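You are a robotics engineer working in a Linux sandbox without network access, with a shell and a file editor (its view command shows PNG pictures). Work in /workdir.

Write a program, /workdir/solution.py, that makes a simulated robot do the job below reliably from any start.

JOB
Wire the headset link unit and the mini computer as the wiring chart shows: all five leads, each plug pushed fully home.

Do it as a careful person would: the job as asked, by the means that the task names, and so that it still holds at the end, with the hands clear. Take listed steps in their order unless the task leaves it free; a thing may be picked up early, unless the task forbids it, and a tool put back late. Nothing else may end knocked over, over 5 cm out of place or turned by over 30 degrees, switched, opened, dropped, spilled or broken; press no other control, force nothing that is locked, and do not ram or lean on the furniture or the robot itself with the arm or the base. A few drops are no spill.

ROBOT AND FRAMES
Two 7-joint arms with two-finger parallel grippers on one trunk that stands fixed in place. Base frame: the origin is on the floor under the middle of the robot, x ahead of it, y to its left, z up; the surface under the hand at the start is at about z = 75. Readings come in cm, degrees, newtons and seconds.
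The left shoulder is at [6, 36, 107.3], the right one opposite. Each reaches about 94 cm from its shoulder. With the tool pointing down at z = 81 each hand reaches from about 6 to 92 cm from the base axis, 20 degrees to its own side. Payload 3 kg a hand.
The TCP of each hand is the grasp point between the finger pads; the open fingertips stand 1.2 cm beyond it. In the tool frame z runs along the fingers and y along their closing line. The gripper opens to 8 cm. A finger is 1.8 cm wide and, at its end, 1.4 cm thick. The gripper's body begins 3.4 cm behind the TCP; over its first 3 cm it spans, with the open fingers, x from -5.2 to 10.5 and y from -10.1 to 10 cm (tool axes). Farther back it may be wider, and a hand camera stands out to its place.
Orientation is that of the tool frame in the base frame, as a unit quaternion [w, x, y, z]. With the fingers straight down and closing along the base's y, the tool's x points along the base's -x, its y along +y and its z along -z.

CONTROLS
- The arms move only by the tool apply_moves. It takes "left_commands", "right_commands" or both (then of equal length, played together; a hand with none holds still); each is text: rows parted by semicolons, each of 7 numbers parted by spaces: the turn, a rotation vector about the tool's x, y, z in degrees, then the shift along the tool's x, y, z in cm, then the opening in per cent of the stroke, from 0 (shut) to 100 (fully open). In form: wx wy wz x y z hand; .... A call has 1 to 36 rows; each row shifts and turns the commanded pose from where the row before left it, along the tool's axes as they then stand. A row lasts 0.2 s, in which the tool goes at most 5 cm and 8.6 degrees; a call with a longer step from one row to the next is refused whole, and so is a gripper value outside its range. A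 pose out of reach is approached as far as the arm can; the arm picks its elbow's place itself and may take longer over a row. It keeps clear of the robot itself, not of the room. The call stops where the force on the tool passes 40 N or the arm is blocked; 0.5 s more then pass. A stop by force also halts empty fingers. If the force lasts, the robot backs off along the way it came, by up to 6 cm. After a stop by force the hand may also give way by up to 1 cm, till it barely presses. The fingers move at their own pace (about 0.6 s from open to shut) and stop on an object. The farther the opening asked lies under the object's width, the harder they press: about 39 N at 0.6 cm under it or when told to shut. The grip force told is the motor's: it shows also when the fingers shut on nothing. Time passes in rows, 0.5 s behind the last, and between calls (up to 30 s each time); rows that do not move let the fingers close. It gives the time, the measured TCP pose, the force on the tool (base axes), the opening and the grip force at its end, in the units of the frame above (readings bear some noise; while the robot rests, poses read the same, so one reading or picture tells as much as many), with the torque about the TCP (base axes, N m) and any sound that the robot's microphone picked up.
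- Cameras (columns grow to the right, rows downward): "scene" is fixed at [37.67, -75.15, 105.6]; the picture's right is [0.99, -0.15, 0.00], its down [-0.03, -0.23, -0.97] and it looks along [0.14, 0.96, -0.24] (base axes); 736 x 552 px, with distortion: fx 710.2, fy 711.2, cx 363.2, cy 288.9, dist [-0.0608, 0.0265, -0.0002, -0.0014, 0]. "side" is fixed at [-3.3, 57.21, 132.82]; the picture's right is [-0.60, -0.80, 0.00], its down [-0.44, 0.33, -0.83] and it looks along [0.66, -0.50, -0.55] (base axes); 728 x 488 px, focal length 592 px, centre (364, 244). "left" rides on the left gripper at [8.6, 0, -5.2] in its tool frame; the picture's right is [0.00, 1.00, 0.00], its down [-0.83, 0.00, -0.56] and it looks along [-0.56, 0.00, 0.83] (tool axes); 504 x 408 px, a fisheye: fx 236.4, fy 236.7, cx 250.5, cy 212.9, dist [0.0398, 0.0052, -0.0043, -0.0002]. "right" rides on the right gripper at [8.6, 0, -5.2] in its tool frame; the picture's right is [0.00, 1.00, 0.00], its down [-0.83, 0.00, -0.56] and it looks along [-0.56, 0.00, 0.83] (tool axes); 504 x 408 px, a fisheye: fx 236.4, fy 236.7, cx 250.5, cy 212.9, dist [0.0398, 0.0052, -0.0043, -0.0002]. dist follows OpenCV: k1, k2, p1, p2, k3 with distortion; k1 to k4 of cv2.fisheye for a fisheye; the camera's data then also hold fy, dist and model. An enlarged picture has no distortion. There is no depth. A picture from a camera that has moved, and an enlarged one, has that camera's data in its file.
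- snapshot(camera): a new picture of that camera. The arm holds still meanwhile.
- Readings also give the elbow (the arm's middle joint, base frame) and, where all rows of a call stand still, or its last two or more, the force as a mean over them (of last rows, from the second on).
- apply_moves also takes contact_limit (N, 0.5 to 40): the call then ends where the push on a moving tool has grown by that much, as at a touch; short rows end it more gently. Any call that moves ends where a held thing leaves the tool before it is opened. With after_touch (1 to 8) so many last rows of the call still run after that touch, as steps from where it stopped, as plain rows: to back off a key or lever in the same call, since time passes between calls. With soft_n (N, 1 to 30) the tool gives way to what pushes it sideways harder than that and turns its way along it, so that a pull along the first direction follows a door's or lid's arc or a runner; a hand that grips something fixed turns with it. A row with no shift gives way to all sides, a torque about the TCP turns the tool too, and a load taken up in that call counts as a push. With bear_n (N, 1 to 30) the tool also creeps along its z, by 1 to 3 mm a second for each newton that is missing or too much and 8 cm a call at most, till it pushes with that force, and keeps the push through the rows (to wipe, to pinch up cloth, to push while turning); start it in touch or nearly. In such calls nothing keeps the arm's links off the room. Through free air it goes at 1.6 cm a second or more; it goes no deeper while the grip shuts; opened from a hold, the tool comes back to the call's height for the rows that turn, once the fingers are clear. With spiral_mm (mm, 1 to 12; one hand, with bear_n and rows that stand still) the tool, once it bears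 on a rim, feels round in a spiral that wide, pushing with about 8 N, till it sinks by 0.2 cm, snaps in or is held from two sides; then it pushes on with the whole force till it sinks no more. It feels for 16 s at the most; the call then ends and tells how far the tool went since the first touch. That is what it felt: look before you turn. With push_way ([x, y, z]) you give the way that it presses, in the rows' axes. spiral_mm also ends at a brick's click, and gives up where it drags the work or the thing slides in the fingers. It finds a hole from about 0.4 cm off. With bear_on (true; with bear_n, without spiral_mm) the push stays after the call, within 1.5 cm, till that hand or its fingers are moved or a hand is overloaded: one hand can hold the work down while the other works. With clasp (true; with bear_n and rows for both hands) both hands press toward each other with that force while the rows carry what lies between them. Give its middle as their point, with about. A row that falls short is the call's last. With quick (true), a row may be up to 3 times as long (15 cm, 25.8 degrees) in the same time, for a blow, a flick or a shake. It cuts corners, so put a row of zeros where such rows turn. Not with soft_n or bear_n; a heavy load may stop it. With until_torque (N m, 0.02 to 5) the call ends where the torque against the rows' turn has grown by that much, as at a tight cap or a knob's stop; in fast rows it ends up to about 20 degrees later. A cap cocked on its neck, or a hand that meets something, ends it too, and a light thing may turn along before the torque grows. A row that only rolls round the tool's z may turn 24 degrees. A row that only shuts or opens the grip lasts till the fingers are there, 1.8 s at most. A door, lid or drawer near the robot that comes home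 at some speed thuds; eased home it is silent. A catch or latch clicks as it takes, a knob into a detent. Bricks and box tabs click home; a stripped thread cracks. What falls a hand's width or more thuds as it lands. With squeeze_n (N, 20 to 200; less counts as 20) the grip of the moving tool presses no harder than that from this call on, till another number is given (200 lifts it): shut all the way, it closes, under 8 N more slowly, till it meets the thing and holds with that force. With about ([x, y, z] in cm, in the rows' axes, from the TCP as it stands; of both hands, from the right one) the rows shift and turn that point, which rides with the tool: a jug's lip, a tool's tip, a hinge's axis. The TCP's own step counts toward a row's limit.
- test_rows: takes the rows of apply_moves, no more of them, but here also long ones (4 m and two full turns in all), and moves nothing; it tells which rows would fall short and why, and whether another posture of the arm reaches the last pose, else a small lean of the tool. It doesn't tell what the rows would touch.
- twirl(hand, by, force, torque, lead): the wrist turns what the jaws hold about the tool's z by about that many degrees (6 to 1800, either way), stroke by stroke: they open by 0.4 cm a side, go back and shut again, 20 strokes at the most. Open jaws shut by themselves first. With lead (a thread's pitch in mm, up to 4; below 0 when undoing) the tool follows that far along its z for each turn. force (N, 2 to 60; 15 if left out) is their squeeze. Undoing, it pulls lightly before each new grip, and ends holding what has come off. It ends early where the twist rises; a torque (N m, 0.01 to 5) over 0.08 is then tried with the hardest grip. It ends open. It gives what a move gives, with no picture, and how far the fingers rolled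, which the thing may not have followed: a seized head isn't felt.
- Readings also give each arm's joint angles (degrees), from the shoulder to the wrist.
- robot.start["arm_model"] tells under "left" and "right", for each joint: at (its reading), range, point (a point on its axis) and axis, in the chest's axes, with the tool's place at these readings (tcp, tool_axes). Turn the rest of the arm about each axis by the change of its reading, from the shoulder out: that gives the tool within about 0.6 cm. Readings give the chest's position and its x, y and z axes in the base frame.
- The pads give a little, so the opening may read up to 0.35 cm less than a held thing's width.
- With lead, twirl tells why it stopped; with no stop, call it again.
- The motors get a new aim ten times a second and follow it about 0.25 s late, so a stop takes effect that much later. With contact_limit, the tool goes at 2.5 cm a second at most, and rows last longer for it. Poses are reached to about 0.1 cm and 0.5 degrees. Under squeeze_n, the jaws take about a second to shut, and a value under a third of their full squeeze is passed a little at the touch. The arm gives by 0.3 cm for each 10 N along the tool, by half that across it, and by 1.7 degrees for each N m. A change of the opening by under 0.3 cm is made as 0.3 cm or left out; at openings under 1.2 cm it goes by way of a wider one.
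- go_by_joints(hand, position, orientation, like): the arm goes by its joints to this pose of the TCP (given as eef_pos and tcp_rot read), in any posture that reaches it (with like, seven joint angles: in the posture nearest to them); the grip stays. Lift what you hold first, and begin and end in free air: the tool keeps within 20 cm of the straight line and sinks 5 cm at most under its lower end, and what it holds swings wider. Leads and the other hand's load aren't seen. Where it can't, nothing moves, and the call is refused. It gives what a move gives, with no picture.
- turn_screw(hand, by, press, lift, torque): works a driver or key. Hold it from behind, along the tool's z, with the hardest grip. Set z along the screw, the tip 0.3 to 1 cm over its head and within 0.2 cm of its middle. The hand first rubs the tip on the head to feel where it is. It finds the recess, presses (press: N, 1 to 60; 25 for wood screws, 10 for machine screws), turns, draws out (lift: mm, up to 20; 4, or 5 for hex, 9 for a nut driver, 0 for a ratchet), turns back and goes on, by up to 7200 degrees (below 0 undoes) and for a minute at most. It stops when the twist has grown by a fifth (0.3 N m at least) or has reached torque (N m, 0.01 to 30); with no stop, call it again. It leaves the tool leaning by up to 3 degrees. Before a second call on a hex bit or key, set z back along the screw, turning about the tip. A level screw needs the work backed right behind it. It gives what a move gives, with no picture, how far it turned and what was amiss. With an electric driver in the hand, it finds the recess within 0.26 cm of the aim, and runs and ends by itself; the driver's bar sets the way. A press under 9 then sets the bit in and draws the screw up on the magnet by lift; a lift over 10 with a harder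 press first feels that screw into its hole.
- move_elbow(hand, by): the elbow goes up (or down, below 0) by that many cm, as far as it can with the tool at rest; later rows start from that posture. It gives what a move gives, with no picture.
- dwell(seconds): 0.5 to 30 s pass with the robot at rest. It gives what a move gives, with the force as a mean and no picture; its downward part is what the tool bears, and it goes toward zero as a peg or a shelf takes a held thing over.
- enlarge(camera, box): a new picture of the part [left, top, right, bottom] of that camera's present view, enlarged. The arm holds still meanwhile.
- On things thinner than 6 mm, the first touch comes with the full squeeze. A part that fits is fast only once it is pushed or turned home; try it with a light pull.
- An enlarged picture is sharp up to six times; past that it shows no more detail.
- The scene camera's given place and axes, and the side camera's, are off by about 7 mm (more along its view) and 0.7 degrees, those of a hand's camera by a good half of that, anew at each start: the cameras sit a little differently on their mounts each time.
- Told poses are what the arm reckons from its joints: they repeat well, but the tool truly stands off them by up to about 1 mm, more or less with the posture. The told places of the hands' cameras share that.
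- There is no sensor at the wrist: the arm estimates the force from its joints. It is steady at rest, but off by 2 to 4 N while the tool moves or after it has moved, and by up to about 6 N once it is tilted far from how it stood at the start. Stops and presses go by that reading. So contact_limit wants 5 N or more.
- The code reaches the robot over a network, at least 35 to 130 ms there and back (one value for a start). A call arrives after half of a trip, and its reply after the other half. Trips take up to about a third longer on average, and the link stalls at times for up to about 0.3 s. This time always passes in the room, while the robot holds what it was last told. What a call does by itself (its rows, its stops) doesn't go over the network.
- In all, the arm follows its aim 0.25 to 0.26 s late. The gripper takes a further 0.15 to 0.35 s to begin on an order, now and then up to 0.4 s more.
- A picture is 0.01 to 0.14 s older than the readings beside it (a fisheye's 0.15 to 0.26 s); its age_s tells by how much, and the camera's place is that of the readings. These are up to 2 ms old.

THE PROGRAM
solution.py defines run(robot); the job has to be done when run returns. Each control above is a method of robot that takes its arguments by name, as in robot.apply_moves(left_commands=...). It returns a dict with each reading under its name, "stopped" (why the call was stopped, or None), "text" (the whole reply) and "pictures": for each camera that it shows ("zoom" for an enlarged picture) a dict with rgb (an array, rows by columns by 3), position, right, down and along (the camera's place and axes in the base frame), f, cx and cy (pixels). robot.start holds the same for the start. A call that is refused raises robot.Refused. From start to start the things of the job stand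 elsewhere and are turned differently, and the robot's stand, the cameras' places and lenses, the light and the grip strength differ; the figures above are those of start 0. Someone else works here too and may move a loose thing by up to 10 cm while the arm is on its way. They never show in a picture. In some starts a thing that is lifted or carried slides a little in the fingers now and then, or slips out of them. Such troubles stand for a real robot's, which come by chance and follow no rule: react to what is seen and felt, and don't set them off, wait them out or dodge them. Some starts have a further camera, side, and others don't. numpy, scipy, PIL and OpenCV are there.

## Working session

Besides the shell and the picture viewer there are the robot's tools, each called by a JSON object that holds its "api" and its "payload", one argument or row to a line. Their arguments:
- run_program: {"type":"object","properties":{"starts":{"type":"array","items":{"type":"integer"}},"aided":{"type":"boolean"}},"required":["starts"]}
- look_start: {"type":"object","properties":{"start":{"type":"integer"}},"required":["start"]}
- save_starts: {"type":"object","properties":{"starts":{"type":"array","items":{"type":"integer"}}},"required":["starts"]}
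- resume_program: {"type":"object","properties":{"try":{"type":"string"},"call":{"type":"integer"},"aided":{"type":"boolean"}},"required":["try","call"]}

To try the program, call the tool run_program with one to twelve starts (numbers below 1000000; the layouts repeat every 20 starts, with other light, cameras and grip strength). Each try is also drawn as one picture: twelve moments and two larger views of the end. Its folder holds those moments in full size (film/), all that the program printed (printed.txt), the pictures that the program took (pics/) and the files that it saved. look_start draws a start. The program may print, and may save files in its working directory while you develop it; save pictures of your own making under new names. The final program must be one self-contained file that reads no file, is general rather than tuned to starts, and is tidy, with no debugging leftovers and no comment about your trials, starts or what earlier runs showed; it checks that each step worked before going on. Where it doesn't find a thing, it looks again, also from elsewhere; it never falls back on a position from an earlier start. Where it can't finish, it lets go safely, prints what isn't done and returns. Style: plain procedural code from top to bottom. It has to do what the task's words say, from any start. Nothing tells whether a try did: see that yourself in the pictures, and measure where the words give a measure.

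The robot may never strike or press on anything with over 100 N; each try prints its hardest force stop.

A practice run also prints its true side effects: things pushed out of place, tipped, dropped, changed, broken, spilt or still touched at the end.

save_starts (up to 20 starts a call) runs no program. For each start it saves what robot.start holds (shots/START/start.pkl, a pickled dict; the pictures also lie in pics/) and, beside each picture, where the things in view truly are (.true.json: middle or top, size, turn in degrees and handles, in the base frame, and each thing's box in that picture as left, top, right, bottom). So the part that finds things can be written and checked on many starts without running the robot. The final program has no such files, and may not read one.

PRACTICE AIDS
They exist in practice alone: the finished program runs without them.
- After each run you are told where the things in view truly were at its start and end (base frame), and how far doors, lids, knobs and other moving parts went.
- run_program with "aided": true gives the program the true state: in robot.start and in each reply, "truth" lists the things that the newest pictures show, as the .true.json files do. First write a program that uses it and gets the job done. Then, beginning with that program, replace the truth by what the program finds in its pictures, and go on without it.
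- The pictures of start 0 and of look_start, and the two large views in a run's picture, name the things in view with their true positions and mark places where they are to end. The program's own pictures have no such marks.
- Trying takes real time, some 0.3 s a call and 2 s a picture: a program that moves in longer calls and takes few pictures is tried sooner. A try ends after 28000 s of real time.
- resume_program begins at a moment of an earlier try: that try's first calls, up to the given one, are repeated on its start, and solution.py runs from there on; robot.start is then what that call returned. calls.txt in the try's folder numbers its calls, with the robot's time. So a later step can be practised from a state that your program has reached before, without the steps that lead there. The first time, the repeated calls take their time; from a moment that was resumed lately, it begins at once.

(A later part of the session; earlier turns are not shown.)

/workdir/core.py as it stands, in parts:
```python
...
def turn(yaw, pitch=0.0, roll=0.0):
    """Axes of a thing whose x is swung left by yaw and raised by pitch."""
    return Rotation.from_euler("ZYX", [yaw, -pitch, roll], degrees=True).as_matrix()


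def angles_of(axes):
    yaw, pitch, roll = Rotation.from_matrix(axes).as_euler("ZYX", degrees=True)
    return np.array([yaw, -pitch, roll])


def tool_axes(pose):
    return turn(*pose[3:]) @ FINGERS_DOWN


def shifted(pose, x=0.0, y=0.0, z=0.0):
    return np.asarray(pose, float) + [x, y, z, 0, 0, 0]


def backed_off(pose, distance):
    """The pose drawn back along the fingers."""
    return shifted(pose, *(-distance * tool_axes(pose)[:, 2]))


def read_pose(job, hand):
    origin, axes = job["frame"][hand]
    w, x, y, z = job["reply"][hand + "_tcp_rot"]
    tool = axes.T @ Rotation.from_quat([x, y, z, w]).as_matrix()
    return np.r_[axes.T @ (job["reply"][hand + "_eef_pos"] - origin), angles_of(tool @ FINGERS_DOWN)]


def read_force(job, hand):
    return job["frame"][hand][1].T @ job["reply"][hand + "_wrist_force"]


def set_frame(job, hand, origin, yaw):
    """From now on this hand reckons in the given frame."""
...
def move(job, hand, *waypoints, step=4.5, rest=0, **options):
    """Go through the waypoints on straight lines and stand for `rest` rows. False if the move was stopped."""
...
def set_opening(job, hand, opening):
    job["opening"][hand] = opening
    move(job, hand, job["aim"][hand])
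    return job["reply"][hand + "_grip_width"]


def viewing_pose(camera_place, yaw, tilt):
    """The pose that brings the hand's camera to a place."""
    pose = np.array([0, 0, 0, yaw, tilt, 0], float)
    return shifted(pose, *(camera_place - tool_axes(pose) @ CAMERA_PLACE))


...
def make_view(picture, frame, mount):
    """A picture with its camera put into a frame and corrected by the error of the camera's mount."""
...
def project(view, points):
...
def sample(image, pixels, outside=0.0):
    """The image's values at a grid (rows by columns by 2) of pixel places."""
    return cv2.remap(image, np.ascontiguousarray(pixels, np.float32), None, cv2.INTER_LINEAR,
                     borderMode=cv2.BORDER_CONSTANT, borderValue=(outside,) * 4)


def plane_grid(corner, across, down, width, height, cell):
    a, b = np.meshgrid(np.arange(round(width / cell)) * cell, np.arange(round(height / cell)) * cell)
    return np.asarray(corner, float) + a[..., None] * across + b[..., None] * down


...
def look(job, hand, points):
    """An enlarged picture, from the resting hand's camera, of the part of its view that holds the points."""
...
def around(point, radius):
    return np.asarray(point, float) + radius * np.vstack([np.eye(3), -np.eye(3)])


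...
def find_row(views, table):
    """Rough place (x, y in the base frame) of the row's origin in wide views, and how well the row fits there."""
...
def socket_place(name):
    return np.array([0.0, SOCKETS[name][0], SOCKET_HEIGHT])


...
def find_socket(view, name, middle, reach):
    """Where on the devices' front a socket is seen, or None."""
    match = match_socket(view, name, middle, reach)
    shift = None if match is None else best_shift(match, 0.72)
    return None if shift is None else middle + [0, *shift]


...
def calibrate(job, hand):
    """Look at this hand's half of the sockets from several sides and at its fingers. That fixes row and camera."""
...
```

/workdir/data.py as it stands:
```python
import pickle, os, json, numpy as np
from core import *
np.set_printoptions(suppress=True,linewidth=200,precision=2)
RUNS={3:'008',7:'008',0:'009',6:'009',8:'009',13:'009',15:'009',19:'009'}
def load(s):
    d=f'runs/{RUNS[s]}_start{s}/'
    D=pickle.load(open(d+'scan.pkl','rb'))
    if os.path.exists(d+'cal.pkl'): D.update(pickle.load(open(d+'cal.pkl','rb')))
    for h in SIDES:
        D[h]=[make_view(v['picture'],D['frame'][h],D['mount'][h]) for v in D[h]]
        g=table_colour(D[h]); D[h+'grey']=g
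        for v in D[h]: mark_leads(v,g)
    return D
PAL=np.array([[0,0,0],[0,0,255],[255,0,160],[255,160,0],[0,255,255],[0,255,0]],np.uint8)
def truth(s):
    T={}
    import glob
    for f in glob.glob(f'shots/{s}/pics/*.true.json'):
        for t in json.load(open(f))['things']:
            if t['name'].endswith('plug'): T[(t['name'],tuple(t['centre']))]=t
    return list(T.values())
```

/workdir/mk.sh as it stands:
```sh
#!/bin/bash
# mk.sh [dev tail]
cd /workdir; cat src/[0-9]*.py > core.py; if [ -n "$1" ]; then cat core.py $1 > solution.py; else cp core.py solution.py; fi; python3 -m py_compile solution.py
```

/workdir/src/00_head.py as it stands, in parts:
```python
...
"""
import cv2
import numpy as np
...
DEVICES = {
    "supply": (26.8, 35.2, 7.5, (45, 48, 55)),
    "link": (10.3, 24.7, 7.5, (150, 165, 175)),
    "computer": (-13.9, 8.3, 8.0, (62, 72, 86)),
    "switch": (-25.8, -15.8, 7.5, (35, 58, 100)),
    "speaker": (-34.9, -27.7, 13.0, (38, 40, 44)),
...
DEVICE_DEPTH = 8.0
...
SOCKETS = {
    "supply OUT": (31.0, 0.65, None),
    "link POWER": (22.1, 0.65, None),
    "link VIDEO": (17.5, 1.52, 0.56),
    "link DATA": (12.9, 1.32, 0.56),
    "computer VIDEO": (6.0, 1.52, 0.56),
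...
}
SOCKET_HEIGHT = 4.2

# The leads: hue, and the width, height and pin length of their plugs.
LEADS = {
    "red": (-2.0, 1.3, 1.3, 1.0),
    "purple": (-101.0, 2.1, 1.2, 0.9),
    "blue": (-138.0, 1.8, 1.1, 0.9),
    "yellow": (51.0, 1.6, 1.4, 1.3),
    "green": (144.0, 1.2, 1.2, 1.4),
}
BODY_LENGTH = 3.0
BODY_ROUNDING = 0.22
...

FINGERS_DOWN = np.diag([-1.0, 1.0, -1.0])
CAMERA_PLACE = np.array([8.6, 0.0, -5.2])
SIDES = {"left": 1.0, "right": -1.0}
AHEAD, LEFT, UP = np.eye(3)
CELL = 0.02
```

```bash
cd /workdir && python3 - <<'E'
s=open('src/00_head.py').read()
a=s.index('# The leads:'); b=s.index('BODY_LENGTH')
s=s[:a]+'''# The leads' colours (hue, saturation) and their plugs' sizes (length, width and height of the body, length of the pin).
COLOURS = {"red": (-2, 0.31), "purple": (-101, 0.2), "blue": (-138, 0.34), "yellow": (51, 0.25), "green": (143, 0.2)}
BODIES = {"red": (3.0, 1.3, 1.3), "purple": (3.0, 2.1, 1.2), "blue": (3.0, 1.8, 1.1), "yellow": (3.0, 1.6, 1.4),
          "green": (3.0, 1.2, 1.2)}
PINS = {"red": 1.0, "purple": 0.9, "blue": 0.9, "yellow": 1.3, "green": 1.4}
MARKS = {lead: number + 1 for number, lead in enumerate(COLOURS)}
ROUNDING = 0.22
CORNERS = np.array([[x, y, z] for x in (-1, 1) for y in (-1, 1) for z in (-1, 1)])
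'''+s[s.index('\nFINGERS_DOWN'):]
open('src/00_head.py','w').write(s)
E
cat > src/40_leads.py <<'E'


# ---------------------------------------------------------------- seeing the leads

def table_colour(views):
    """The table's colour in this camera: the grey against which the leads' hues are told."""
    points = plane_grid([-28, -36, 0], AHEAD, LEFT, 24, 72, 1.0)
    seen = np.concatenate([sample(view["rgb"], project(view, points)).reshape(-1, 3) for view in views])
    return np.median(seen[seen.sum(1) > 0], axis=0)


def mark_leads(view, grey):
    """Add to a view the mark of the lead that each pixel shows, 0 for none."""
    red, green, blue = np.moveaxis(cv2.GaussianBlur(view["rgb"].astype(np.float32), (0, 0), 0.8) / grey, 2, 0)
    chroma = (red - (green + blue) / 2 + 0.866j * (green - blue)) / (red + green + blue + 0.15)
    hues, saturations = np.array(list(COLOURS.values())).T
    relative = chroma[..., None] * np.exp(-1j * np.radians(hues)) / saturations
    likeness = relative.real - abs(relative.imag)
    view["marks"] = np.where(likeness.max(2) > 0.48, likeness.argmax(2) + 1, 0).astype(np.uint8)
    return view


def marks_at(view, points):
    """The marks that the points show in a view, -1 outside of it."""
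    columns, rows = np.round(project(view, points)).astype(int).T
    height, width = view["marks"].shape
    inside = (rows >= 0) & (rows < height) & (columns >= 0) & (columns < width)
    return np.where(inside, view["marks"][rows.clip(0, height - 1), columns.clip(0, width - 1)].astype(int), -1)


def carve(views, low, high):
    """The points of a box that show a lead in every view that holds them, and their marks."""
    points = np.stack(np.meshgrid(*(np.arange(a, b, VOXEL) for a, b in zip(low, high))), -1).reshape(-1, 3)
    for view in views:
        points = points[marks_at(view, points) != 0]
    seen = np.array([marks_at(view, points) for view in views])
    votes = np.array([(seen == mark).sum(0) for mark in MARKS.values()])
    sure = votes.max(0) >= 2
    return points[sure], votes.argmax(0)[sure] + 1


def outline_distance(view, lead, pose, pixels):
    """How far, in cm at the plug, the pixels lie outside the outline of a plug's body."""
    corners = project(view, pose[:3] + CORNERS * (np.array(BODIES[lead]) / 2 - ROUNDING) @ turn(*pose[3:]).T) @ [1, 1j]
    edges = np.array([corners[a] - corners[a ^ bit] for a in range(8) for bit in (1, 2, 4)])
    normals = np.r_[1j * edges / (abs(edges) + 1e-9), np.exp(2j * np.pi * np.arange(16) / 16)].conj()
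    beyond = ((pixels @ [1, 1j])[:, None] * normals).real - (corners[:, None] * normals).real.max(0)
    return beyond.max(1) * ((pose[:3] - view["place"]) @ view["axes"][:, 2]) / view["focal"][0] - ROUNDING


def lead_outline(view, lead):
    """The pixels on the edge of a lead, but for those next to another lead."""
    own = (view["marks"] == MARKS[lead]).astype(np.uint8)
    others = cv2.dilate(((view["marks"] > 0) & (own == 0)).astype(np.uint8), np.ones((5, 5)))
    own = cv2.morphologyEx(own, cv2.MORPH_CLOSE, np.ones((3, 3)))
    edge = cv2.morphologyEx(own, cv2.MORPH_GRADIENT, cv2.getStructuringElement(cv2.MORPH_CROSS, (3, 3)))
    return np.argwhere((edge > 0) & (others == 0))[:, ::-1].astype(float)


def fit_plug(views, lead, guess, spread):
    """The pose near the guess at which a plug's body fits the views, and the share of its outline that is seen there."""
    outlines = [lead_outline(view, lead) for view in views]

    def misses(pose, chosen, scale):
        distances = np.concatenate([outline_distance(view, lead, pose, pixels) for view, pixels in zip(views, chosen)])
        softened = np.sign(distances) * np.sqrt(np.log1p((distances / scale) ** 2))
        return np.r_[softened * np.sqrt(60 * len(views) / (len(distances) + 1)), (pose - guess) / spread]

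    pose = np.array(guess, float)
    for reach, scale in ((0.6, 0.2), (0.3, 0.08), (0.15, 0.04), (0.08, None)):
        chosen = [pixels[abs(outline_distance(view, lead, pose, pixels)) < reach] for view, pixels in zip(views, outlines)]
        if scale:
            chosen = [pixels[::len(pixels) // 200 + 1] for pixels in chosen]
            pose = least_squares(misses, pose, args=(chosen, scale), x_scale=[1, 1, 1, 30, 30, 30], ftol=1e-4).x
    bearings = [np.angle((pixels - project(view, pose[:3])) @ [1, 1j], deg=True) for view, pixels in zip(views, chosen)]
    return pose, np.mean([len(set(bearing // 15)) / 24 for bearing in bearings])


def plug_kernel(lead, yaw):
    """Seen from above: a filled body with room round it and a cable behind it."""
    x, y = np.meshgrid(*[np.arange(-16, 17) * VOXEL] * 2, indexing="ij")
    along, across, _ = np.moveaxis(np.dstack([x, y, 0 * x]) @ turn(yaw), 2, 0)
    outside = np.maximum(abs(along) - BODIES[lead][0] / 2, abs(across) - BODIES[lead][1] / 2)
    cable = (along < -1.6) & (along > -3.0) & (abs(across) < 0.25)
    room = (outside > 0.15) & (outside < 0.7) & ((along > 0) | (abs(across) > 0.5))
    return sum(weight * part / part.sum() for weight, part in ((1.0, outside < -0.1), (0.2, cable), (-0.5, room)))


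def find_plugs(views, lead, points):
    """The poses of a lead's plugs, given the points of that lead."""
    plugs = []
    for _ in range(4):
        if len(plugs) == 2 or len(points) < 100:
            break
        low = points.min(0)[:2] - 1
        cells = np.round((points[:, :2] - low) / VOXEL).astype(int)
        footprint = np.zeros(cells.max(0) + 6, np.float32)
        footprint[tuple(cells.T)] = 1
        yaws = np.arange(-180, 180, 10)
        scores = np.array([cv2.filter2D(footprint, -1, plug_kernel(lead, yaw), borderType=cv2.BORDER_CONSTANT) for yaw in yaws])
        k, *cell = np.unravel_index(scores.argmax(), scores.shape)
        if scores.max() < 0.55:
            break
        place = low + np.array(cell) * VOXEL
        height = max(np.median(points[np.linalg.norm(points[:, :2] - place, axis=1) < 0.8, 2]) - 0.4, 0.6)
        holding = [view for view in views if (marks_at(view, around([*place, height], 1.5)) >= 0).all()] or views
        fits = [fit_plug(holding, lead, np.array([*place, height, yaws[k], 0, roll]), [1, 1, 1, 20, 15, 15]) for roll in (0, 90)]
        pose, support = fits[int(fits[1][1] > fits[0][1] + 0.08)]
        if support > 0.55 and len(holding) > 1:
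            plugs.append(pose)
        points = points[~is_plug(holding, lead, pose, points) & (np.linalg.norm(points[:, :2] - place, axis=1) > 0.8)]
    return plugs


def is_plug(views, lead, pose, points):
    """Which points lie within the plug's outline in every view."""
    inside = np.linalg.norm(points - pose[:3], axis=1) < 6
    for view in views:
        inside[inside] = outline_distance(view, lead, pose, project(view, points[inside])) < 0.15
    return inside
E
sed -i 's/^CELL = 0.02/CELL = 0.02\nVOXEL = 0.2/' src/00_head.py; ./mk.sh dev1.py
cat > t_v.py <<'E'
from data import *
import time
for s in RUNS:
    D=load(s); T=truth(s)
    for h in SIDES:
        o=D['frame'][h][0]; o=np.array([round((o[0]-1.5)/5)*5+1.5,round((o[1]-.5)/5)*5+.5,75])
        t0=time.time()
        P,M=carve(D[h],[-34,-15 if h=='left' else -42,0.1],[-0.2,42 if h=='left' else 15,6]); t1=time.time()
        for lead in (('red','purple','blue') if h=='left' else ('yellow','green')):
            out=[]
            for p in find_plugs(D[h],lead,P[M==MARKS[lead]]):
                ts=[t for t in T if t['name'].startswith(lead)]
                c=[np.array(t['centre'])-o-turn(t['yaw']+90)[:,0]*(PINS[lead]-1)/2 for t in ts]
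                k=np.argmin([np.linalg.norm(x-p[:3]) for x in c])
                out.append('%s %5.1f p%5.1f r%5.1f t%3d'%(' '.join('%5.2f'%x for x in p[:3]-c[k]),(p[3]-ts[k]['yaw']-90+180)%360-180,p[4],p[5],ts[k]['tilt']))
            print(s,lead[0],' | '.join(out))
    print('time',round(t1-t0,2),round(time.time()-t1,2))
E
python3 t_v.py
```

```text
3 r  0.01  0.05  0.07  -0.3 p -1.3 r  2.5 t 90 |  0.04  0.01  0.03  -0.1 p -2.3 r  4.3 t 90
3 p -0.02  0.02  0.00   0.2 p  0.1 r -0.0 t 90 | -0.06  0.02  0.04  -0.3 p -2.7 r -5.7 t 90
3 b  0.00 -0.06  0.07   0.1 p  3.4 r  7.9 t 90
3 y -0.02  0.05  0.22   0.2 p -2.4 r -1.1 t 90 | -0.01 -0.01  0.13  -0.2 p  2.0 r  2.2 t 90
3 g -0.14 -0.01  0.07   0.2 p -1.2 r -5.5 t 90 | -0.13  0.08  0.15  -0.1 p -0.7 r  4.7 t 90
time 0.16 0.72
7 r -0.01  0.06  0.05  -0.6 p -0.5 r  1.3 t 90 | -0.04  0.04  0.06   0.0 p -1.5 r  0.7 t 90
7 p -0.10  0.04 -0.06  -0.6 p -3.0 r  0.0 t 90 | -0.02 -0.01  0.07   0.2 p  0.5 r  5.3 t 90
7 b -0.06 -0.02  0.05  -0.1 p  0.0 r  0.5 t 90 | -0.06 -0.01  0.07  -0.1 p -2.0 r -0.5 t 90
7 y -0.01 -0.14  0.01   0.5 p  2.2 r  1.3 t 90 | -0.01 -0.14  0.03   0.1 p  2.2 r -1.2 t 90
7 g -0.01 -0.13  0.11  -0.1 p -0.5 r -2.1 t 90 | -0.03 -0.18  0.13   0.4 p  0.6 r -1.2 t 90
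time 0.17 0.58
0 r  0.06  0.09  0.06   0.8 p -4.9 r  7.6 t 90 |  0.15  0.11  0.07   0.5 p -1.9 r  5.8 t 90
0 p  0.01  0.06  0.15  -0.7 p -3.2 r -4.7 t 88 |  0.11  0.04  0.06  -0.3 p -1.2 r  1.2 t 90
0 b -0.03  0.06  0.05  -0.3 p -1.5 r  1.3 t 90 |  0.06  0.02  0.12  -0.7 p  2.1 r  3.4 t 90
0 y -0.04 -0.07  0.04   0.8 p -5.3 r  5.6 t 89 | -0.01 -0.06  0.07   0.5 p -0.7 r -2.7 t 90
0 g  0.02  0.01  0.08  -0.6 p -0.2 r  1.4 t 90 | -0.06 -0.00  0.13   0.1 p -1.3 r -2.7 t 90
time 0.19 0.58
6 r  0.09 -0.01  0.14   0.3 p -0.3 r  2.4 t 90 |  0.09 -0.02  0.08  -0.0 p  1.1 r -3.1 t 90
6 p  0.05 -0.02  0.04  -0.2 p  0.6 r-10.2 t 90 |  0.01  0.04 -0.07  -0.1 p  0.7 r -1.7 t 90
6 b  0.06  0.04  0.00  -0.2 p -0.7 r -0.0 t 90 |  0.07 -0.03  0.02  -1.2 p -1.5 r -3.1 t 90
6 y -0.03  0.02  0.12   0.2 p -2.0 r  4.6 t 90 | -0.02  0.04  0.08   0.5 p -0.3 r  5.0 t 90
6 g -0.10  0.01 -0.04  -0.1 p -0.6 r -2.5 t 90 | -0.10  0.01  0.06   0.0 p -1.8 r  1.7 t 90
time 0.16 0.6
8 r  0.04  0.04  0.03   0.8 p -1.7 r 10.5 t 90 |  0.01 -0.01  0.14   1.3 p -4.0 r 11.1 t 90
8 p -0.04 -0.04  0.05  -0.4 p -1.6 r -0.3 t 90 |  0.01 -0.02  0.05  -0.3 p -2.2 r  1.0 t 90
8 b  0.05 -0.02  0.07  -0.5 p  0.0 r -1.0 t 90 |  0.03 -0.04  0.10  -0.2 p  0.9 r  6.5 t 90
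8 y -0.07  0.02  0.12  -0.1 p -0.5 r  7.8 t 90 | -0.05  0.03  0.09  -0.6 p -0.6 r  0.2 t 90
8 g -0.01 -0.01 -0.03  -0.5 p -0.2 r -8.1 t 90 | -0.03 -0.04  0.04  -0.1 p -1.5 r -2.1 t 90
time 0.18 0.57
13 r -0.10 -0.03  0.26  -0.6 p -0.8 r  3.2 t 90 |  0.01  0.03  0.21   1.0 p  3.4 r -3.6 t 90
13 p  0.02 -0.02  0.12   0.3 p  3.5 r  2.8 t 90 | -0.02 -0.05  0.10   0.4 p -2.1 r  5.4 t 90
13 b -0.04 -0.06  0.08  -1.0 p -7.2 r -2.6 t 90 |  0.00 -0.01  0.11   0.1 p  0.8 r  6.0 t 90
13 y -0.09 -0.04  0.13  -0.4 p -2.9 r -0.0 t 90 | -0.05 -0.01  0.10   0.0 p -1.7 r  5.7 t 90
13 g -0.12  0.04  0.16   0.2 p  2.3 r -1.3 t 90 | -0.08  0.03  0.10  -0.1 p -0.6 r -0.7 t 90
time 0.16 0.57
15 r  0.04 -0.09  0.11   0.2 p  0.8 r -2.3 t 90 | -0.03 -0.02  0.15   0.9 p  0.2 r  0.9 t 90
15 p  0.02 -0.04  0.16  -0.1 p -3.5 r -2.8 t 88 |  0.05 -0.03  0.15   0.0 p -0.0 r-13.0 t 90
15 b  0.09 -0.05  0.06  -0.3 p  0.7 r  2.1 t 90 |  0.14 -0.13 -0.01  -0.5 p -0.1 r  0.7 t 90
15 y  0.00 -0.08  0.18  -0.5 p -3.2 r -5.1 t 88 |  0.01 -0.06  0.14   0.5 p  0.7 r  0.2 t 90
15 g -0.00 -0.01  0.14  -0.4 p -2.1 r -3.4 t 90 |  0.07  0.00  0.11  -0.5 p  4.5 r  4.3 t 90
time 0.16 0.55
19 r  0.04  0.05  0.15   0.4 p -4.4 r  0.1 t 88 |  0.05  0.06  0.17  -0.4 p -1.0 r -1.8 t 90
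19 p -0.10  0.08  0.16   0.7 p -1.9 r -6.4 t 90 | -0.04  0.10  0.02   0.4 p -0.3 r  0.5 t 90
19 b -0.13  0.10  0.13   0.1 p  1.0 r 11.1 t 90 | -0.06  0.07  0.05   0.0 p  0.4 r  2.7 t 90
19 y -0.00 -0.09 -0.10  -0.0 p -0.4 r  1.4 t 90 |  0.03 -0.07  0.02  -0.3 p  1.4 r -5.1 t 90
19 g -0.05 -0.14  0.10  -0.3 p -1.9 r -5.1 t 90 |  0.05 -0.11 -0.04   0.5 p  2.1 r -9.3 t 90
time 0.17 0.53
```

```bash
cd /workdir && python3 - <<'E'
s=open('src/00_head.py').read()
s=s.replace('''SOCKET_HEIGHT = 4.2
''','''SOCKET_HEIGHT = 4.2

# The wiring chart: each lead's left and right socket.
WIRING = {
    "red": ("supply OUT", "link POWER"),
    "purple": ("link VIDEO", "computer VIDEO"),
    "blue": ("link DATA", "computer HEADSET"),
    "yellow": ("computer NETWORK", "switch DESK"),
    "green": ("computer SOUND", "speaker IN"),
}
''')
open('src/00_head.py','w').write(s)
s=open('src/40_leads.py').read()
s+='''

def survey(job, hand, right, left, back=0.0):
    """Look down from three places on the table between two y. Gives the leads' points and their plugs."""
    middle, views = (right + left) / 2, []
    for x, y in ((-22 - back, middle + 8 * SIDES[hand]), (-13 - back, middle), (-22 - back, middle - 8 * SIDES[hand])):
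        station = viewing_pose(np.array([x, y, 27]), 0, np.degrees(np.arctan2(-x - back, 22)) - 48)
        move(job, hand, station, rest=3)
        views.append(look(job, hand, [[a, b, z] for a, z in ((-32 - back, 0), (-back, 5)) for b in (right, left)]))
    if hand not in job["grey"]:
        job["grey"][hand] = table_colour(views)
    views = [mark_leads(view, job["grey"][hand]) for view in views]
    points, marks = carve(views, [-34 - back, right, 0.1], [-0.1, left, 7])
    plugs = {lead: find_plugs(views, lead, points[marks == mark]) for lead, mark in MARKS.items()}
    for lead, poses in plugs.items():
        if len(poses) == 2:
            job["last seen"][lead] = poses
        for pose in poses:
            cable = ~is_plug(views, lead, pose, points)
            points, marks = points[cable], marks[cable]
    return {"cables": points, "marks": marks, "plugs": plugs}


def survey_lead(job, hand, lead):
    """Survey the place where a lead was last seen, and farther round if a plug is not there."""
    ys = [pose[1] for pose in job["last seen"].get(lead, [])] or [socket_place(name)[1] for name in WIRING[lead]]
    best = None
    for right, left, back in ((-9, 9, 0), (-18, 18, 0), (-15, 15, 9), (0, 32, 0), (-32, 0, 0)):
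        limits = np.clip([min(ys) + right, max(ys) + left], SIDES[hand] * 12 - 40, SIDES[hand] * 12 + 40)
        scene = survey(job, hand, *limits, back)
        if best is None or len(scene["plugs"][lead]) > len(best["plugs"][lead]):
            best = scene
        if len(best["plugs"][lead]) == 2:
            break
    return best
'''
open('src/40_leads.py','w').write(s)
E
cat > src/50_grasp.py <<'E'


# ---------------------------------------------------------------- choosing a grasp

def box_points(low, high, spacing):
    """Points on the surface of a box."""
    grid = np.stack(np.meshgrid(*(np.linspace(a, b, int((b - a) / s) + 2) for a, b, s in zip(low, high, spacing)), indexing="ij"), -1)
    surface = np.ones(grid.shape[:3], bool)
    surface[1:-1, 1:-1, 1:-1] = False
    return grid[surface]


def fixture_points():
    """The devices, their brackets, and the right border of the work area, past which other things stand."""
    parts = [box_points([-26, -44.5, 0], [8, -43.5, 11.5], (1, 1, 0.5))]
    for right, left, height, _ in DEVICES.values():
        middle = (right + left) / 2
        parts += [box_points([0, right, 0], [DEVICE_DEPTH, left, height], (1.2, 0.7, 0.3)),
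                  box_points([-2.1, middle - 1.1, 0], [0, middle + 1.1, 0.7], (0.5, 0.5, 1))]
    return np.vstack(parts)


def plug_points(lead, pose):
    """A plug with its sleeve and its pin."""
    half = np.array(BODIES[lead]) / 2
    pin = [half[0] + PINS[lead], SOCKETS[WIRING[lead][0]][1] / 2, 0.3]
    parts = ((-half, half), ([-half[0] - 1, -0.35, -0.35], [0, 0.35, 0.35]), ([0, -pin[1], -pin[2]], pin))
    return pose[:3] + np.vstack([box_points(low, high, (0.4,) * 3) for low, high in parts]) @ turn(*pose[3:]).T


def room(pose, opening, points):
    """The distances from the points to the fingertips (with the gap between them) and to the rest of the hand.

    Each part counts with all that lies behind it along the fingers, so the way there is covered too.
    """
    if not len(points):
        return 9.0, 9.0
    x, y, z = ((points - pose[:3]) @ tool_axes(pose)).T
    parts = ((-0.9, 0.9, opening / 2 + 1.4, 1.2), (-1.05, 1.05, opening / 2 + 1.95, -0.6), (-1.05, 1.05, opening / 2 + 2.45, -1.5),
             (-2.0, 2.0, 10.1, -3.3), (-5.2, 0.0, 1.7, -4.5), (0.0, 10.5, 1.5, -4.7))
    distances = [np.maximum.reduce([x0 - x, x - x1, abs(y) - half, z - end]).min() for x0, x1, half, end in parts]
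    return distances[0], min(distances[1:])


def grip_pose(point, yaw, tilt):
    """The pose that takes a point between the pads, as deep as the table allows."""
    pose = np.array([*point, yaw, tilt, 0])
    lowest = 0.15 + 1.2 * np.cos(np.radians(tilt)) + 0.9 * abs(np.sin(np.radians(tilt)))
    return backed_off(pose, max((lowest - point[2]) / np.cos(np.radians(tilt)), 0.4))


def obstacles(scene, near, but=None):
    """The hard things round a place, except for one plug."""
    plugs = [plug_points(lead, pose) for lead, poses in scene["plugs"].items() for pose in poses if pose is not but]
    points = np.vstack([fixture_points()] + plugs)
    return points[np.linalg.norm(points[:, :2] - near[:2], axis=1) < 14]


def lying_pose(lead, pose):
    """A plug that is seen to lie about flat on the table does lie flat on it."""
    if pose[2] < BODIES[lead][2] / 2 + 0.3 and abs(pose[4]) < 7:
        return np.array([*pose[:2], BODIES[lead][2] / 2, pose[3], 0, 0])
    return pose


def plan_grasp(scene, lead, seen, socket):
    """The best way to take a plug so that it can be pushed into the socket; None if there is no room for the hand."""
    plug = lying_pose(lead, seen)
    axes, (length, width, _) = turn(*plug[3:]), BODIES[lead]
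    hard, at_socket = obstacles(scene, plug, but=seen), obstacles({"plugs": {}}, socket_place(socket))
    along, across, _ = ((scene["cables"] - plug[:3]) @ axes).T
    own = (scene["marks"] == MARKS[lead]) & (along > -4.5) & (along < 2) & (abs(across) < np.where(along < -1.8, 0.8, width / 2 + 0.3))
    cables = scene["cables"][~own & (np.hypot(along, across) < 12)]
    best = None
    for tilt, behind in itertools.product((20, 14, 7, 0, 26, 30), (2.0, 1.6, 2.4)):
        point = plug[:3] + axes[:, 0] * (length / 2 - behind)
        upright = grip_pose(point, plug[3], np.clip(tilt + plug[4], -15, 30))
        pushing = np.r_[socket_place(socket) + (upright[:3] - plug[:3]) @ axes - AHEAD * length / 2, 0, upright[4] - plug[4], 0]
        if min(room(pushing, width + 0.7, at_socket)) < 0.25 or not -10 < pushing[4] < 36:
            continue
        for skew, (spare, aside) in itertools.product((0, 15, -15, 30, -30), ((1.6, 0), (1.0, 0), (0.5, 0), (1.2, 0.35), (1.2, -0.35))):
            pose = grip_pose(point + axes[:, 1] * aside, plug[3] + skew, upright[4])
            opening = width / np.cos(np.radians(skew)) + 2 * np.tan(np.radians(abs(skew))) + spare
            cost = 0.012 * abs(tilt - 20) + 0.015 * abs(skew) + 0.3 * abs(behind - 2) + 0.3 * (1.6 - spare + 2 * abs(aside))
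            if best and 1.2 - cost <= best["score"]:
                continue
            free, (tips, rest) = min(room(pose, opening, hard)), room(pose, opening, cables)
            score = min(free, 0.6) + 2 * min(tips, 0.3) + 0.15 * np.clip(rest, -1.5, 0) + (min(tips, 0.05) > 0) - 1 - cost
            if free > 0.15 and (best is None or score > best["score"]):
                best = {"pose": pose, "opening": opening, "score": score, "clean": tips > 0, "plug": plug, "point": point}
    return best


def plan_pinch(scene, lead, plug):
    """The best way to take the cable a little behind a plug, or None."""
    own = scene["cables"][scene["marks"] == MARKS[lead]]
    hard, axes = obstacles(scene, plug), turn(*plug[3:])
    point, way, best = plug[:3] - 2.5 * axes[:, 0], -axes[:, 0], None
    for count in range(12):
        near = own[np.linalg.norm((own - point - way) * [1, 1, 0.5], axis=1) < 0.8]
        if len(near) < 4:
            point = point + way
            continue
        way = (near.mean(0) - point) / np.linalg.norm(near.mean(0) - point)
        point = near.mean(0)
        along, across, _ = ((scene["cables"] - point) @ turn(np.degrees(np.arctan2(-way[1], -way[0])))).T
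        cables = scene["cables"][((scene["marks"] != MARKS[lead]) | (abs(across) > 0.7)) & (np.hypot(along, across) < 12)]
        for skew, opening in itertools.product((0, 25, -25, 50, -50), (2.0, 1.3)):
            yaw = np.degrees(np.arctan2(-way[1], -way[0])) + skew
            pose = np.array([*point[:2], max(point[2] + 0.3, 1.25), yaw, 0, 0])
            opening += 1.8 * np.tan(np.radians(abs(skew)))
            free, (tips, _) = min(room(pose, opening, hard)), room(pose, opening, cables)
            score = min(free, 0.6) + 2 * min(tips, 0.3) - 0.08 * count - 0.015 * abs(skew) + 0.1 * opening
            if free > 0.15 and tips > 0 and abs(yaw) < 100 and (best is None or score > best["score"]):
                best = {"pose": pose, "opening": opening, "score": score, "way": way}
    return best
E
cat > src/60_work.py <<'E'


# ---------------------------------------------------------------- plugging in

def approach(job, hand, grasp):
    """Come to 6 cm from a grasp, over the devices first and then along the fingers."""
    job["opening"][hand] = grasp["opening"]
    return move(job, hand, backed_off(grasp["pose"], 15), backed_off(grasp["pose"], 6), rest=3)


def take(job, hand, pose, width):
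    """Go down to the pose and shut the fingers. True if they then hold a thing of that width."""
    move(job, hand, pose, step=0.5, contact_limit=9)
    if np.linalg.norm(read_pose(job, hand)[:3] - pose[:3]) > 0.35:
        return False
    return -0.36 < set_opening(job, hand, 0.0) - width < 0.15


def let_go(job, hand, opening):
    """Open the fingers and draw the hand back to a safe height."""
    if job["opening"][hand] < opening:
        set_opening(job, hand, opening)
    move(job, hand, backed_off(job["aim"][hand], 3), step=1.5)
    move(job, hand, backed_off(job["aim"][hand], max(16 - job["aim"][hand][2], 0)))


def pick_plug(job, hand, lead, grasp):
    """Check from close by that the plug is still there, and take it. Gives its place in the tool's axes, or None."""
    plug = grasp["plug"]
    if approach(job, hand, grasp):
        view = mark_leads(look(job, hand, around(plug[:3], 3.5)), job["grey"][hand])
        seen, support = fit_plug([view], lead, plug, [0.3, 0.3, 0.01, 4, 0.5, 0.5])
        shift = seen[:3] - plug[:3]
        if support > 0.4 and np.linalg.norm(shift) < 0.45 and take(job, hand, shifted(grasp["pose"], *shift), BODIES[lead][1]):
            pose = read_pose(job, hand)
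            axes = turn(pose[3], plug[4])
            middle = grasp["point"] + shift + axes[:, 0] * np.linalg.norm(plug[:3] - grasp["point"])
            return {"place": (middle - pose[:3]) @ tool_axes(pose) * [1, 0, 1], "axes": tool_axes(pose).T @ axes}
    let_go(job, hand, grasp["opening"])
    return None


def holding_pose(held, lead, tip):
    """The hand's pose at which the held plug points straight ahead and has its tip at a place."""
    pose = np.r_[0, 0, 0, angles_of(held["axes"].T @ FINGERS_DOWN)]
    local_tip = held["place"] + held["axes"][:, 0] * (BODIES[lead][0] / 2 + PINS[lead])
    return shifted(pose, *(tip - tool_axes(pose) @ local_tip))


def carry(job, hand, goal):
    """Lift the held plug over the other leads and bring it to a pose before the devices."""
    start = job["aim"][hand]
    height = 7.5 if abs(start[3]) < 40 else 11.5
    lifted = backed_off(start, max(height - start[2], 0) / np.cos(np.radians(start[4])))
    drawn_back = shifted(lifted, x=min(goal[0] - lifted[0], 0))
    return move(job, hand, lifted, drawn_back, shifted(goal, z=height - goal[2]), goal, step=2.5, rest=3)


def sight_plug_and_socket(job, hand, lead, socket, held):
    """See in one picture how the plug sits in the fingers and where the socket is. None if the plug is lost."""
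    pose = read_pose(job, hand)
    tool = tool_axes(pose)
    guess = np.r_[pose[:3] + tool @ held["place"], angles_of(tool @ held["axes"])]
    view = mark_leads(look(job, hand, np.vstack([around(guess[:3], 2), around(socket_place(socket), 1.8)])), job["grey"][hand])
    plug, support = fit_plug([view], lead, guess, [0.15, 0.1, 0.3, 1, 6, 1])
    if support < 0.5 or abs(job["reply"][hand + "_grip_width"] - BODIES[lead][1]) > 0.4:
        return None, None
    held = {"place": (plug[:3] - pose[:3]) @ tool, "axes": tool.T @ turn(*plug[3:])}
    return held, find_socket(view, socket, socket_place(socket), 0.4)


def push_home(job, hand, home):
    """Push straight ahead in short steps till the plug snaps in and bears on the front, then ease off.

    `home` is the hand's x with the plug home. Gives the gap that is left.
    """
    job["snapped"], idle = False, read_force(job, hand)[0]
    for _ in range(20):
        moved = move(job, hand, shifted(job["aim"][hand], x=0.2), rest=2)
        force, gap = idle - read_force(job, hand)[0], home - read_pose(job, hand)[0]
        if not moved or force > 28 or gap < -0.6 or (job["snapped"] and force > 16):
            break
    move(job, hand, shifted(job["aim"][hand], x=home - gap - job["aim"][hand][0]), rest=1)
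    return gap


def plug_in(job, hand, lead, socket, held):
    """Bring the held plug to its socket and push it home. True if it snapped in."""
    place, pin = socket_place(socket), PINS[lead]
    before = place - [2.5, 0, 1.15]
    if not carry(job, hand, holding_pose(held, lead, before)):
        return False
    for _ in range(4):
        held, seen = sight_plug_and_socket(job, hand, lead, socket, held)
        if held is None:
            return False
        goal = holding_pose(held, lead, (place if seen is None else seen) - 0.3 * AHEAD)
        if abs(goal[3:] - job["aim"][hand][3:]).max() < 4:
            move(job, hand, shifted(goal, x=-0.7), goal, step=1.0, rest=2)
            move(job, hand, 2 * goal - read_pose(job, hand), rest=2)
            gap = push_home(job, hand, goal[0] + 0.3 + pin)
            if job["snapped"] or gap < 0.1:
                return True
            move(job, hand, shifted(goal, x=-0.7), step=0.5)
        move(job, hand, holding_pose(held, lead, before), step=1.0, rest=3)
    return False


def put_down(job, hand, lead, held):
    """Lay what the hand still holds on the table, clear of the devices."""
    if job["reply"][hand + "_grip_width"] > 0.6:
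        start = job["aim"][hand]
        spot = holding_pose(held, lead, np.array([-9, start[1], BODIES[lead][2] / 2 + 0.3]))
        spot[2] = max(spot[2], 1.8)
        move(job, hand, shifted(start, z=max(7.5 - start[2], 0)), shifted(spot, z=7.5 - spot[2]), step=2.5)
        move(job, hand, spot, step=0.5, contact_limit=8)


def drag_free(job, hand, scene, lead, plug):
    """Draw a plug that can't be gripped back by its cable, and turn it toward the devices."""
    pinch = plan_pinch(scene, lead, plug)
    if pinch is None:
        return False
    if approach(job, hand, pinch) and take(job, hand, pinch["pose"], 0.37):
        raised = shifted(job["aim"][hand], z=0.4)
        way = pinch["way"] * [1, 1, 0] - (AHEAD if plug[0] > -18 else 0)
        goal = shifted(raised, *(6 * way / np.linalg.norm(way)))
        goal[3] -= np.clip(plug[3], -40, 40)
        move(job, hand, raised, goal, step=0.5, contact_limit=12)
    let_go(job, hand, pinch["opening"])
    return True


def socket_holding(lead, plug):
    """The lead's socket that the plug's pin is in, or None."""
    front = plug[:3] + turn(*plug[3:])[:, 0] * BODIES[lead][0] / 2
    for socket in WIRING[lead]:
        if front[0] > -PINS[lead] and np.linalg.norm((front - socket_place(socket))[1:]) < 0.7:
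            return socket
    return None


def note_progress(job, scene, lead):
    """Mark the lead's sockets whose plugs are seen home. Gives the (plug, socket) pairs still to do, the next first."""
    plugs = sorted(scene["plugs"][lead], key=lambda plug: -plug[1])
    sitting = [(plug, socket_holding(lead, plug)) for plug in plugs if socket_holding(lead, plug)]
    job["home"] -= set(WIRING[lead])
    job["home"] |= {socket for plug, socket in sitting if plug[0] + BODIES[lead][0] / 2 > -0.22}
    loose = [plug for plug in plugs if not socket_holding(lead, plug)]
    free = [socket for socket in WIRING[lead] if socket not in [socket for _, socket in sitting]]
    pairs = list(zip(loose, free))
    if sum(socket_place(socket)[1] - plug[1] for plug, socket in pairs) < 0:
        pairs.reverse()
    return [pair for pair in sitting if pair[1] not in job["home"]] + pairs


def use_hand(job, lead):
    """The hand on the side of the lead's sockets; the other one is put aside."""
    hand, other = ("left", "right") if sum(socket_place(socket)[1] for socket in WIRING[lead]) > 0 else ("right", "left")
    park(job, other)
    return hand


def park(job, hand):
    aside = np.array([-18, SIDES[hand] * 38, 30, 0, 0, 0.0])
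    if np.abs(job["aim"][hand] - aside).max() > 1:
        move(job, hand, shifted(job["aim"][hand], z=max(20 - job["aim"][hand][2], 0)), aside)


def wire_lead(job, lead, insist):
    """Work on a lead till both its plugs are seen home. Unless `insist`, leave it when a plug is hemmed in."""
    hand, drags = use_hand(job, lead), 0
    for _ in range(8):
        scene = survey_lead(job, hand, lead)
        pairs = note_progress(job, scene, lead)
        if not pairs:
            return
        plans = [(plug, socket, plan_grasp(scene, lead, plug, socket)) for plug, socket in pairs]
        clean = [plan for plan in plans if plan[2] and plan[2]["clean"]]
        if not clean and not insist and len(pairs) == 2:
            return
        if not clean and drags < 3 and not socket_holding(lead, pairs[0][0]) and drag_free(job, hand, scene, lead, pairs[0][0]):
            drags += 1
            continue
        plans = clean or [plan for plan in plans if plan[2]]
        if not plans:
            return
        plug, socket, grasp = plans[0]
        held = pick_plug(job, hand, lead, grasp)
        if held is None:
            continue
        if socket_holding(lead, plug):
            push_home(job, hand, read_pose(job, hand)[0] - plug[0] - BODIES[lead][0] / 2)
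        elif plug_in(job, hand, lead, socket, held):
            job["last seen"][lead] = job["last seen"].get(lead, []) + [socket_place(socket)]
        else:
            put_down(job, hand, lead, held)
        let_go(job, hand, BODIES[lead][1] + 0.7)


# ---------------------------------------------------------------- the job

def find_the_row(job):
    """Find the devices, fix both cameras by them and take a first look at the leads."""
    views = [make_view(job["robot"].start["pictures"][hand], job["frame"][hand], np.zeros(6)) for hand in SIDES]
    place, _ = find_row(views, 75.0)
    for hand in SIDES:
        set_frame(job, hand, [*place, 75.0], 0)
    for hand, other in (("left", "right"), ("right", "left")):
        park(job, other)
        if not calibrate(job, hand):
            return False
        survey(job, hand, SIDES[hand] * 17 - 26, SIDES[hand] * 17 + 26)
    return True


def run(robot):
    job = {"robot": robot, "reply": robot.start, "snapped": False, "home": set(), "last seen": {}, "grey": {},
           "aim": {}, "frame": {}, "mount": {}, "opening": {}, "camera axes": {}}
    for hand in SIDES:
        job["frame"][hand], job["mount"][hand], job["opening"][hand] = (np.zeros(3), np.eye(3)), np.zeros(6), 8.0
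        job["aim"][hand] = read_pose(job, hand)
        camera = make_view(robot.start["pictures"][hand], job["frame"][hand], job["mount"][hand])
        job["camera axes"][hand] = tool_axes(job["aim"][hand]).T @ camera["axes"]
    if find_the_row(job):
        order = sorted(WIRING, key=lambda lead: -max([plug[0] for plug in job["last seen"].get(lead, [])], default=-99))
        for round_number in range(3):
            for lead in order:
                if not job["home"] >= set(WIRING[lead]):
                    wire_lead(job, lead, insist=round_number > 0)
    for hand in SIDES:
        park(job, hand)
    missing = [f"{lead} lead to {socket}" for lead in WIRING for socket in WIRING[lead] if socket not in job["home"]]
    print("Not done: " + ", ".join(missing) if missing else "All five leads are plugged home.")
E
sed -i 's/^import cv2$/import itertools\n\nimport cv2/' src/00_head.py
cat > dev2.py <<'E'


# ======== development logging
import pickle, time, traceback, os
np.set_printoptions(suppress=True, linewidth=220, precision=2)
_LOG = []
_J = {}
def _log(*a):
    j = _J.get("job")
    t = j["reply"].get("time_s", 0) if j else 0
    line = "%6.1f #%d " % (t, _J.get("n", 0)) + " ".join(str(x) for x in a)
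    open("log.txt", "a").write(line + "\n")
def _wrap(name, after, before=None):
    f = globals()[name]
    def g(*a, **k):
        if a and isinstance(a[0], dict) and "robot" in a[0]: _J["job"] = a[0]
        if before: before(*a, **k)
        r = f(*a, **k)
        after(r, *a, **k)
        return r
    globals()[name] = g
class _Counting:
    def __init__(s, r): s.r = r; s.start = r.start; s.Refused = r.Refused
    def __getattr__(s, n):
        f = getattr(s.r, n)
        def g(**k):
            _J["n"] = _J.get("n", 0) + 1
            return f(**k)
        return g
def _strip(v): return {k: x for k, x in v.items() if k not in ("picture", "rgb", "marks")} | {"n": v.get("n")}
def _a_look(r, job, hand, pts): r["n"] = _J["n"]; _J.setdefault("views", []).append(r); _J["views"] = _J["views"][-3:]
_wrap("look", _a_look)
def _a_rows(r, job, hand, poses, **o):
    rep = job["reply"]
    if not r: _log("STOP", hand, rep["stopped"], read_pose(job, hand), "goal", poses[-1], "F", read_force(job, hand))
    elif np.linalg.norm(read_pose(job, hand)[:3] - poses[-1][:3]) > 0.5 and not _J.get("push"): _log("SHORT", hand, read_pose(job, hand), poses[-1])
    if "heard" in rep["text"] and not _J.get("push"): _log("HEARD", [l for l in rep["text"].split("\n") if "heard" in l])
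    if _J.get("push"): _J["trace"].append("%.2f:%.0f%s" % (_J["homex"] - read_pose(job, hand)[0], _J["idle"][0] - read_force(job, hand)[0], "*" if "snap" in rep["text"] else "")); _J["side"].append(read_force(job, hand) - _J["idle"])
_wrap("send_rows", _a_rows)
def _b_push(job, hand, home, *a, **k): _J.update(push=True, trace=[], side=[], homex=home, idle=read_force(job, hand))
def _a_push(r, job, hand, home, *a, **k):
    _J["push"] = False; s = np.array(_J["side"])
    _log("  push", " ".join(_J["trace"]), "side", s[abs(s[:, 1]).argmax(), 1].round(0), s[abs(s[:, 2]).argmax(), 2].round(0), "->", r)
_wrap("push_home", _a_push, _b_push)
def _a_survey(r, job, hand, *a):
    _log("survey", hand, np.array(a), {k[0]: len(v) for k, v in r["plugs"].items() if v})
    pickle.dump({"scene": {**r, "cables": r["cables"].astype(np.float32), "marks": r["marks"].astype(np.uint8)}, "views": [_strip(v) for v in _J["views"]], "grey": job["grey"][hand], "args": a}, open("survey%03d.pkl" % _J["n"], "wb"))
_wrap("survey", _a_survey)
_wrap("calibrate", lambda r, job, hand: _log("calibrate", hand, r, job["frame"][hand][0], job["mount"][hand]))
_wrap("note_progress", lambda r, job, scene, lead: _log(" state", lead, *scene["plugs"][lead], "todo", [s for _, s in r]))
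_wrap("plan_grasp", lambda r, scene, lead, seen, socket: _log(" plan", socket, r and (r["pose"], round(r["opening"], 1), round(r["score"], 2), bool(r["clean"]))))
_wrap("plan_pinch", lambda r, *a: _log(" PINCH", r))
_wrap("take", lambda r, job, hand, pose, w: _log("  take", r, read_pose(job, hand)[:3] - pose[:3], job["reply"][hand + "_grip_width"], w))
def _a_fit(r, views, lead, guess, spread):
    if len(views) == 1 and spread[0] < 1:
        _log("  fit pic", views[0].get("n"), r[0] - guess, "support %.2f" % r[1])
        pickle.dump({"view": _strip(views[0]), "lead": lead, "guess": guess, "fit": r, "grey": _J["job"]["grey"]}, open("fit%03d.pkl" % _J["n"], "wb"))
_wrap("fit_plug", _a_fit)
_wrap("sight_plug_and_socket", lambda r, job, hand, lead, socket, held: _log("  socket", socket, None if r[1] is None else (r[1] - socket_place(socket))[1:], "width", job["reply"][hand + "_grip_width"]))
_wrap("plug_in", lambda r, job, hand, lead, socket, held: _log(" plug_in", socket, r))
_run = run
def run(robot):
    t0 = time.time()
    try:
        _run(_Counting(robot))
    except Exception:
        _log(traceback.format_exc()); print(traceback.format_exc()[-600:])
    _log("END real", round(time.time() - t0))
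E
./mk.sh dev2.py; cat > t_v.py <<'E'
from data import *
import time
for s in RUNS:
    D=load(s)
    for h in SIDES:
        views=D[h]
        points,marks=carve(views,[-34,-15 if h=='left' else -42,0.1],[-0.2,42 if h=='left' else 15,7])
        plugs = {lead: find_plugs(views, lead, points[marks == mark]) for lead, mark in MARKS.items()}
        for lead, poses in plugs.items():
            for pose in poses:
                cable = ~is_plug(views, lead, pose, points)
                points, marks = points[cable], marks[cable]
        scene={"cables": points, "marks": marks, "plugs": plugs}
        for lead in (('red','purple','blue') if h=='left' else ('yellow','green')):
            job={'home':set()}
            for plug,socket in note_progress(job,scene,lead):
                t0=time.time(); g=plan_grasp(scene,lead,plug,socket); t=time.time()-t0
                if g is None or g['score']<0.95:
                    p=plan_pinch(scene,lead,plug)
                    print(s,socket,plug[[0,1,3]],g and (g['pose'],round(g['opening'],1),round(g['score'],2),bool(g['clean'])),round(t,2),'pinch',p and p['pose'][:4])
E
python3 t_v.py
```

```text
3 supply OUT [-7.66 33.51 -8.1 ] (array([-7.71, 33.87,  1.35, 21.9 ,  0.  ,  0.  ]), np.float64(3.9), np.float64(-0.5), True) 0.1 pinch [-12.05  34.08   1.25  -7.68]
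3 link DATA [ -5.75  -5.67 -12.91] (array([ -6.24,  -5.56,   1.35, -12.91,   0.  ,   0.  ]), np.float64(3.4), np.float64(0.9), True) 0.06 pinch [-10.01  -4.54   1.25 -16.2 ]
3 switch DESK [-18.75  -9.64 -24.22] (array([-19.5 ,  -9.31,   1.59, -24.22,  20.  ,   0.  ]), np.float64(3.2), np.float64(-2.21), False) 0.1 pinch [-26.3   -6.42   1.25 -20.31]
3 computer NETWORK [-16.26  -3.99 -23.85] (array([-16.54,  -3.86,   1.53, -23.85,  14.  ,   0.  ]), np.float64(3.2), np.float64(-1.6), False) 0.1 pinch [-23.7   -0.7    1.25 -24.04]
7 link VIDEO [-15.77   8.59  -7.84] (array([-16.74,   9.02,   1.64, -37.84,  30.  ,   0.  ]), np.float64(5.2), np.float64(0.29), True) 0.09 pinch [-20.16   9.24   1.25  -8.33]
7 computer VIDEO [-16.65   2.43  -8.64] (array([-17.74,   2.6 ,   1.64,  -8.64,  30.  ,   0.  ]), np.float64(2.6), np.float64(0.08), True) 0.11 pinch [-26.9    3.92   1.25 -11.78]
7 computer SOUND [ -9.21 -21.41  -7.09] None 0.12 pinch [-13.71 -20.81   1.25  -8.06]
7 speaker IN [ -9.73 -23.69   4.39] None 0.02 pinch [-14.12 -24.08   1.25   6.61]
6 link DATA [-8.09 -4.14 15.78] (array([ -8.1 ,  -4.51,   1.35, -14.22,   0.  ,   0.  ]), np.float64(4.4), np.float64(-1.73), False) 0.13 pinch [-12.47  -5.05   1.25   3.26]
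6 computer HEADSET [ -6.38 -10.12  14.82] (array([ -7.37, -10.38,   1.62,  14.82,  26.  ,   0.  ]), np.float64(3.4), np.float64(-2.39), False) 0.12 pinch [-10.68 -10.82   1.25  -3.85]
6 computer NETWORK [-17.15  -7.5  -33.82] (array([-17.66,  -7.29,   1.62, -18.82,  26.  ,   0.  ]), np.float64(3.8), np.float64(0.09), True) 0.1 pinch [-25.6   -1.67   1.25 -40.65]
8 link POWER [ -8.76  27.14 -25.25] (array([ -9.21,  27.36,   1.35, -25.25,   0.  ,   0.  ]), np.float64(2.9), np.float64(0.89), True) 0.05 pinch [-12.93  29.03   1.25 -23.52]
8 supply OUT [ -6.09  32.69 -24.74] (array([ -6.86,  33.04,   1.59, -24.74,  20.  ,   0.  ]), np.float64(2.9), np.float64(-2.35), False) 0.1 pinch [-11.02  34.95   1.25 -24.6 ]
8 computer VIDEO [-6.55 13.01 34.72] (array([-6.96, 12.72,  1.35, 19.72,  0.  ,  0.  ]), np.float64(3.2), np.float64(0.15), True) 0.11 pinch [-11.     9.84   1.25  36.23]
8 link VIDEO [-8.89 17.09 32.59] (array([-9.07, 16.98,  1.45, 32.59,  7.  ,  0.  ]), np.float64(3.1), np.float64(0.55), True) 0.07 pinch [-12.62  14.73   1.25  32.37]
8 switch DESK [-11.3  -15.76  -4.65] (array([-12.12, -15.69,   1.59,  -4.65,  20.  ,   0.  ]), np.float64(3.2), np.float64(0.8), True) 0.03 pinch [-15.69 -15.42   1.25  -4.1 ]
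13 link VIDEO [-16.17   9.16   5.4 ] (array([-17.17,   9.06,   1.62,   5.4 ,  26.  ,   0.  ]), np.float64(3.7), np.float64(-1.19), False) 0.11 pinch [-28.7    8.2    1.25   6.4 ]
13 computer VIDEO [-15.73   3.08   2.27] (array([-16.43,   3.05,   1.64,   2.27,  30.  ,   0.  ]), np.float64(3.1), np.float64(0.24), True) 0.13 pinch [-28.3    1.82   1.25  10.66]
15 computer HEADSET [-5.51 -7.31 15.49] (array([-6.36, -7.55,  1.59, 15.49, 20.  ,  0.  ]), np.float64(3.4), np.float64(-2.35), False) 0.12 pinch [-9.84 -8.47  1.25 15.06]
15 switch DESK [-15.03 -11.62  25.52] (array([-15.77, -11.98,   1.59,  25.52,  20.  ,   0.  ]), np.float64(3.2), np.float64(-1.09), False) 0.09 pinch [-21.55 -14.94   1.25  28.76]
15 computer NETWORK [-18.23  -6.44  26.51] (array([-18.61,  -6.63,   1.59,  26.51,  20.  ,   0.  ]), np.float64(3.2), np.float64(-1.0), False) 0.09 pinch [-25.68 -10.27   1.25  27.16]
19 computer HEADSET [-4.41 -0.3  33.04] (array([-5.33, -0.74,  1.62, 18.04, 26.  ,  0.  ]), np.float64(4.0), np.float64(-1.19), False) 0.11 pinch [-8.27 -2.49  1.25 22.11]
19 computer NETWORK [-20.72  -4.89   9.69] (array([-22.02,  -5.39,   1.64,  39.69,  30.  ,   0.  ]), np.float64(4.6), np.float64(0.2), True) 0.08 pinch [-25.08  -5.65   1.25   9.81]
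19 speaker IN [ -8.62 -29.3   28.5 ] (array([ -9.59, -29.82,   1.64,  28.5 ,  30.  ,   0.  ]), np.float64(2.8), np.float64(-2.45), False) 0.02 pinch [-12.61 -31.28   1.25  25.34]
```

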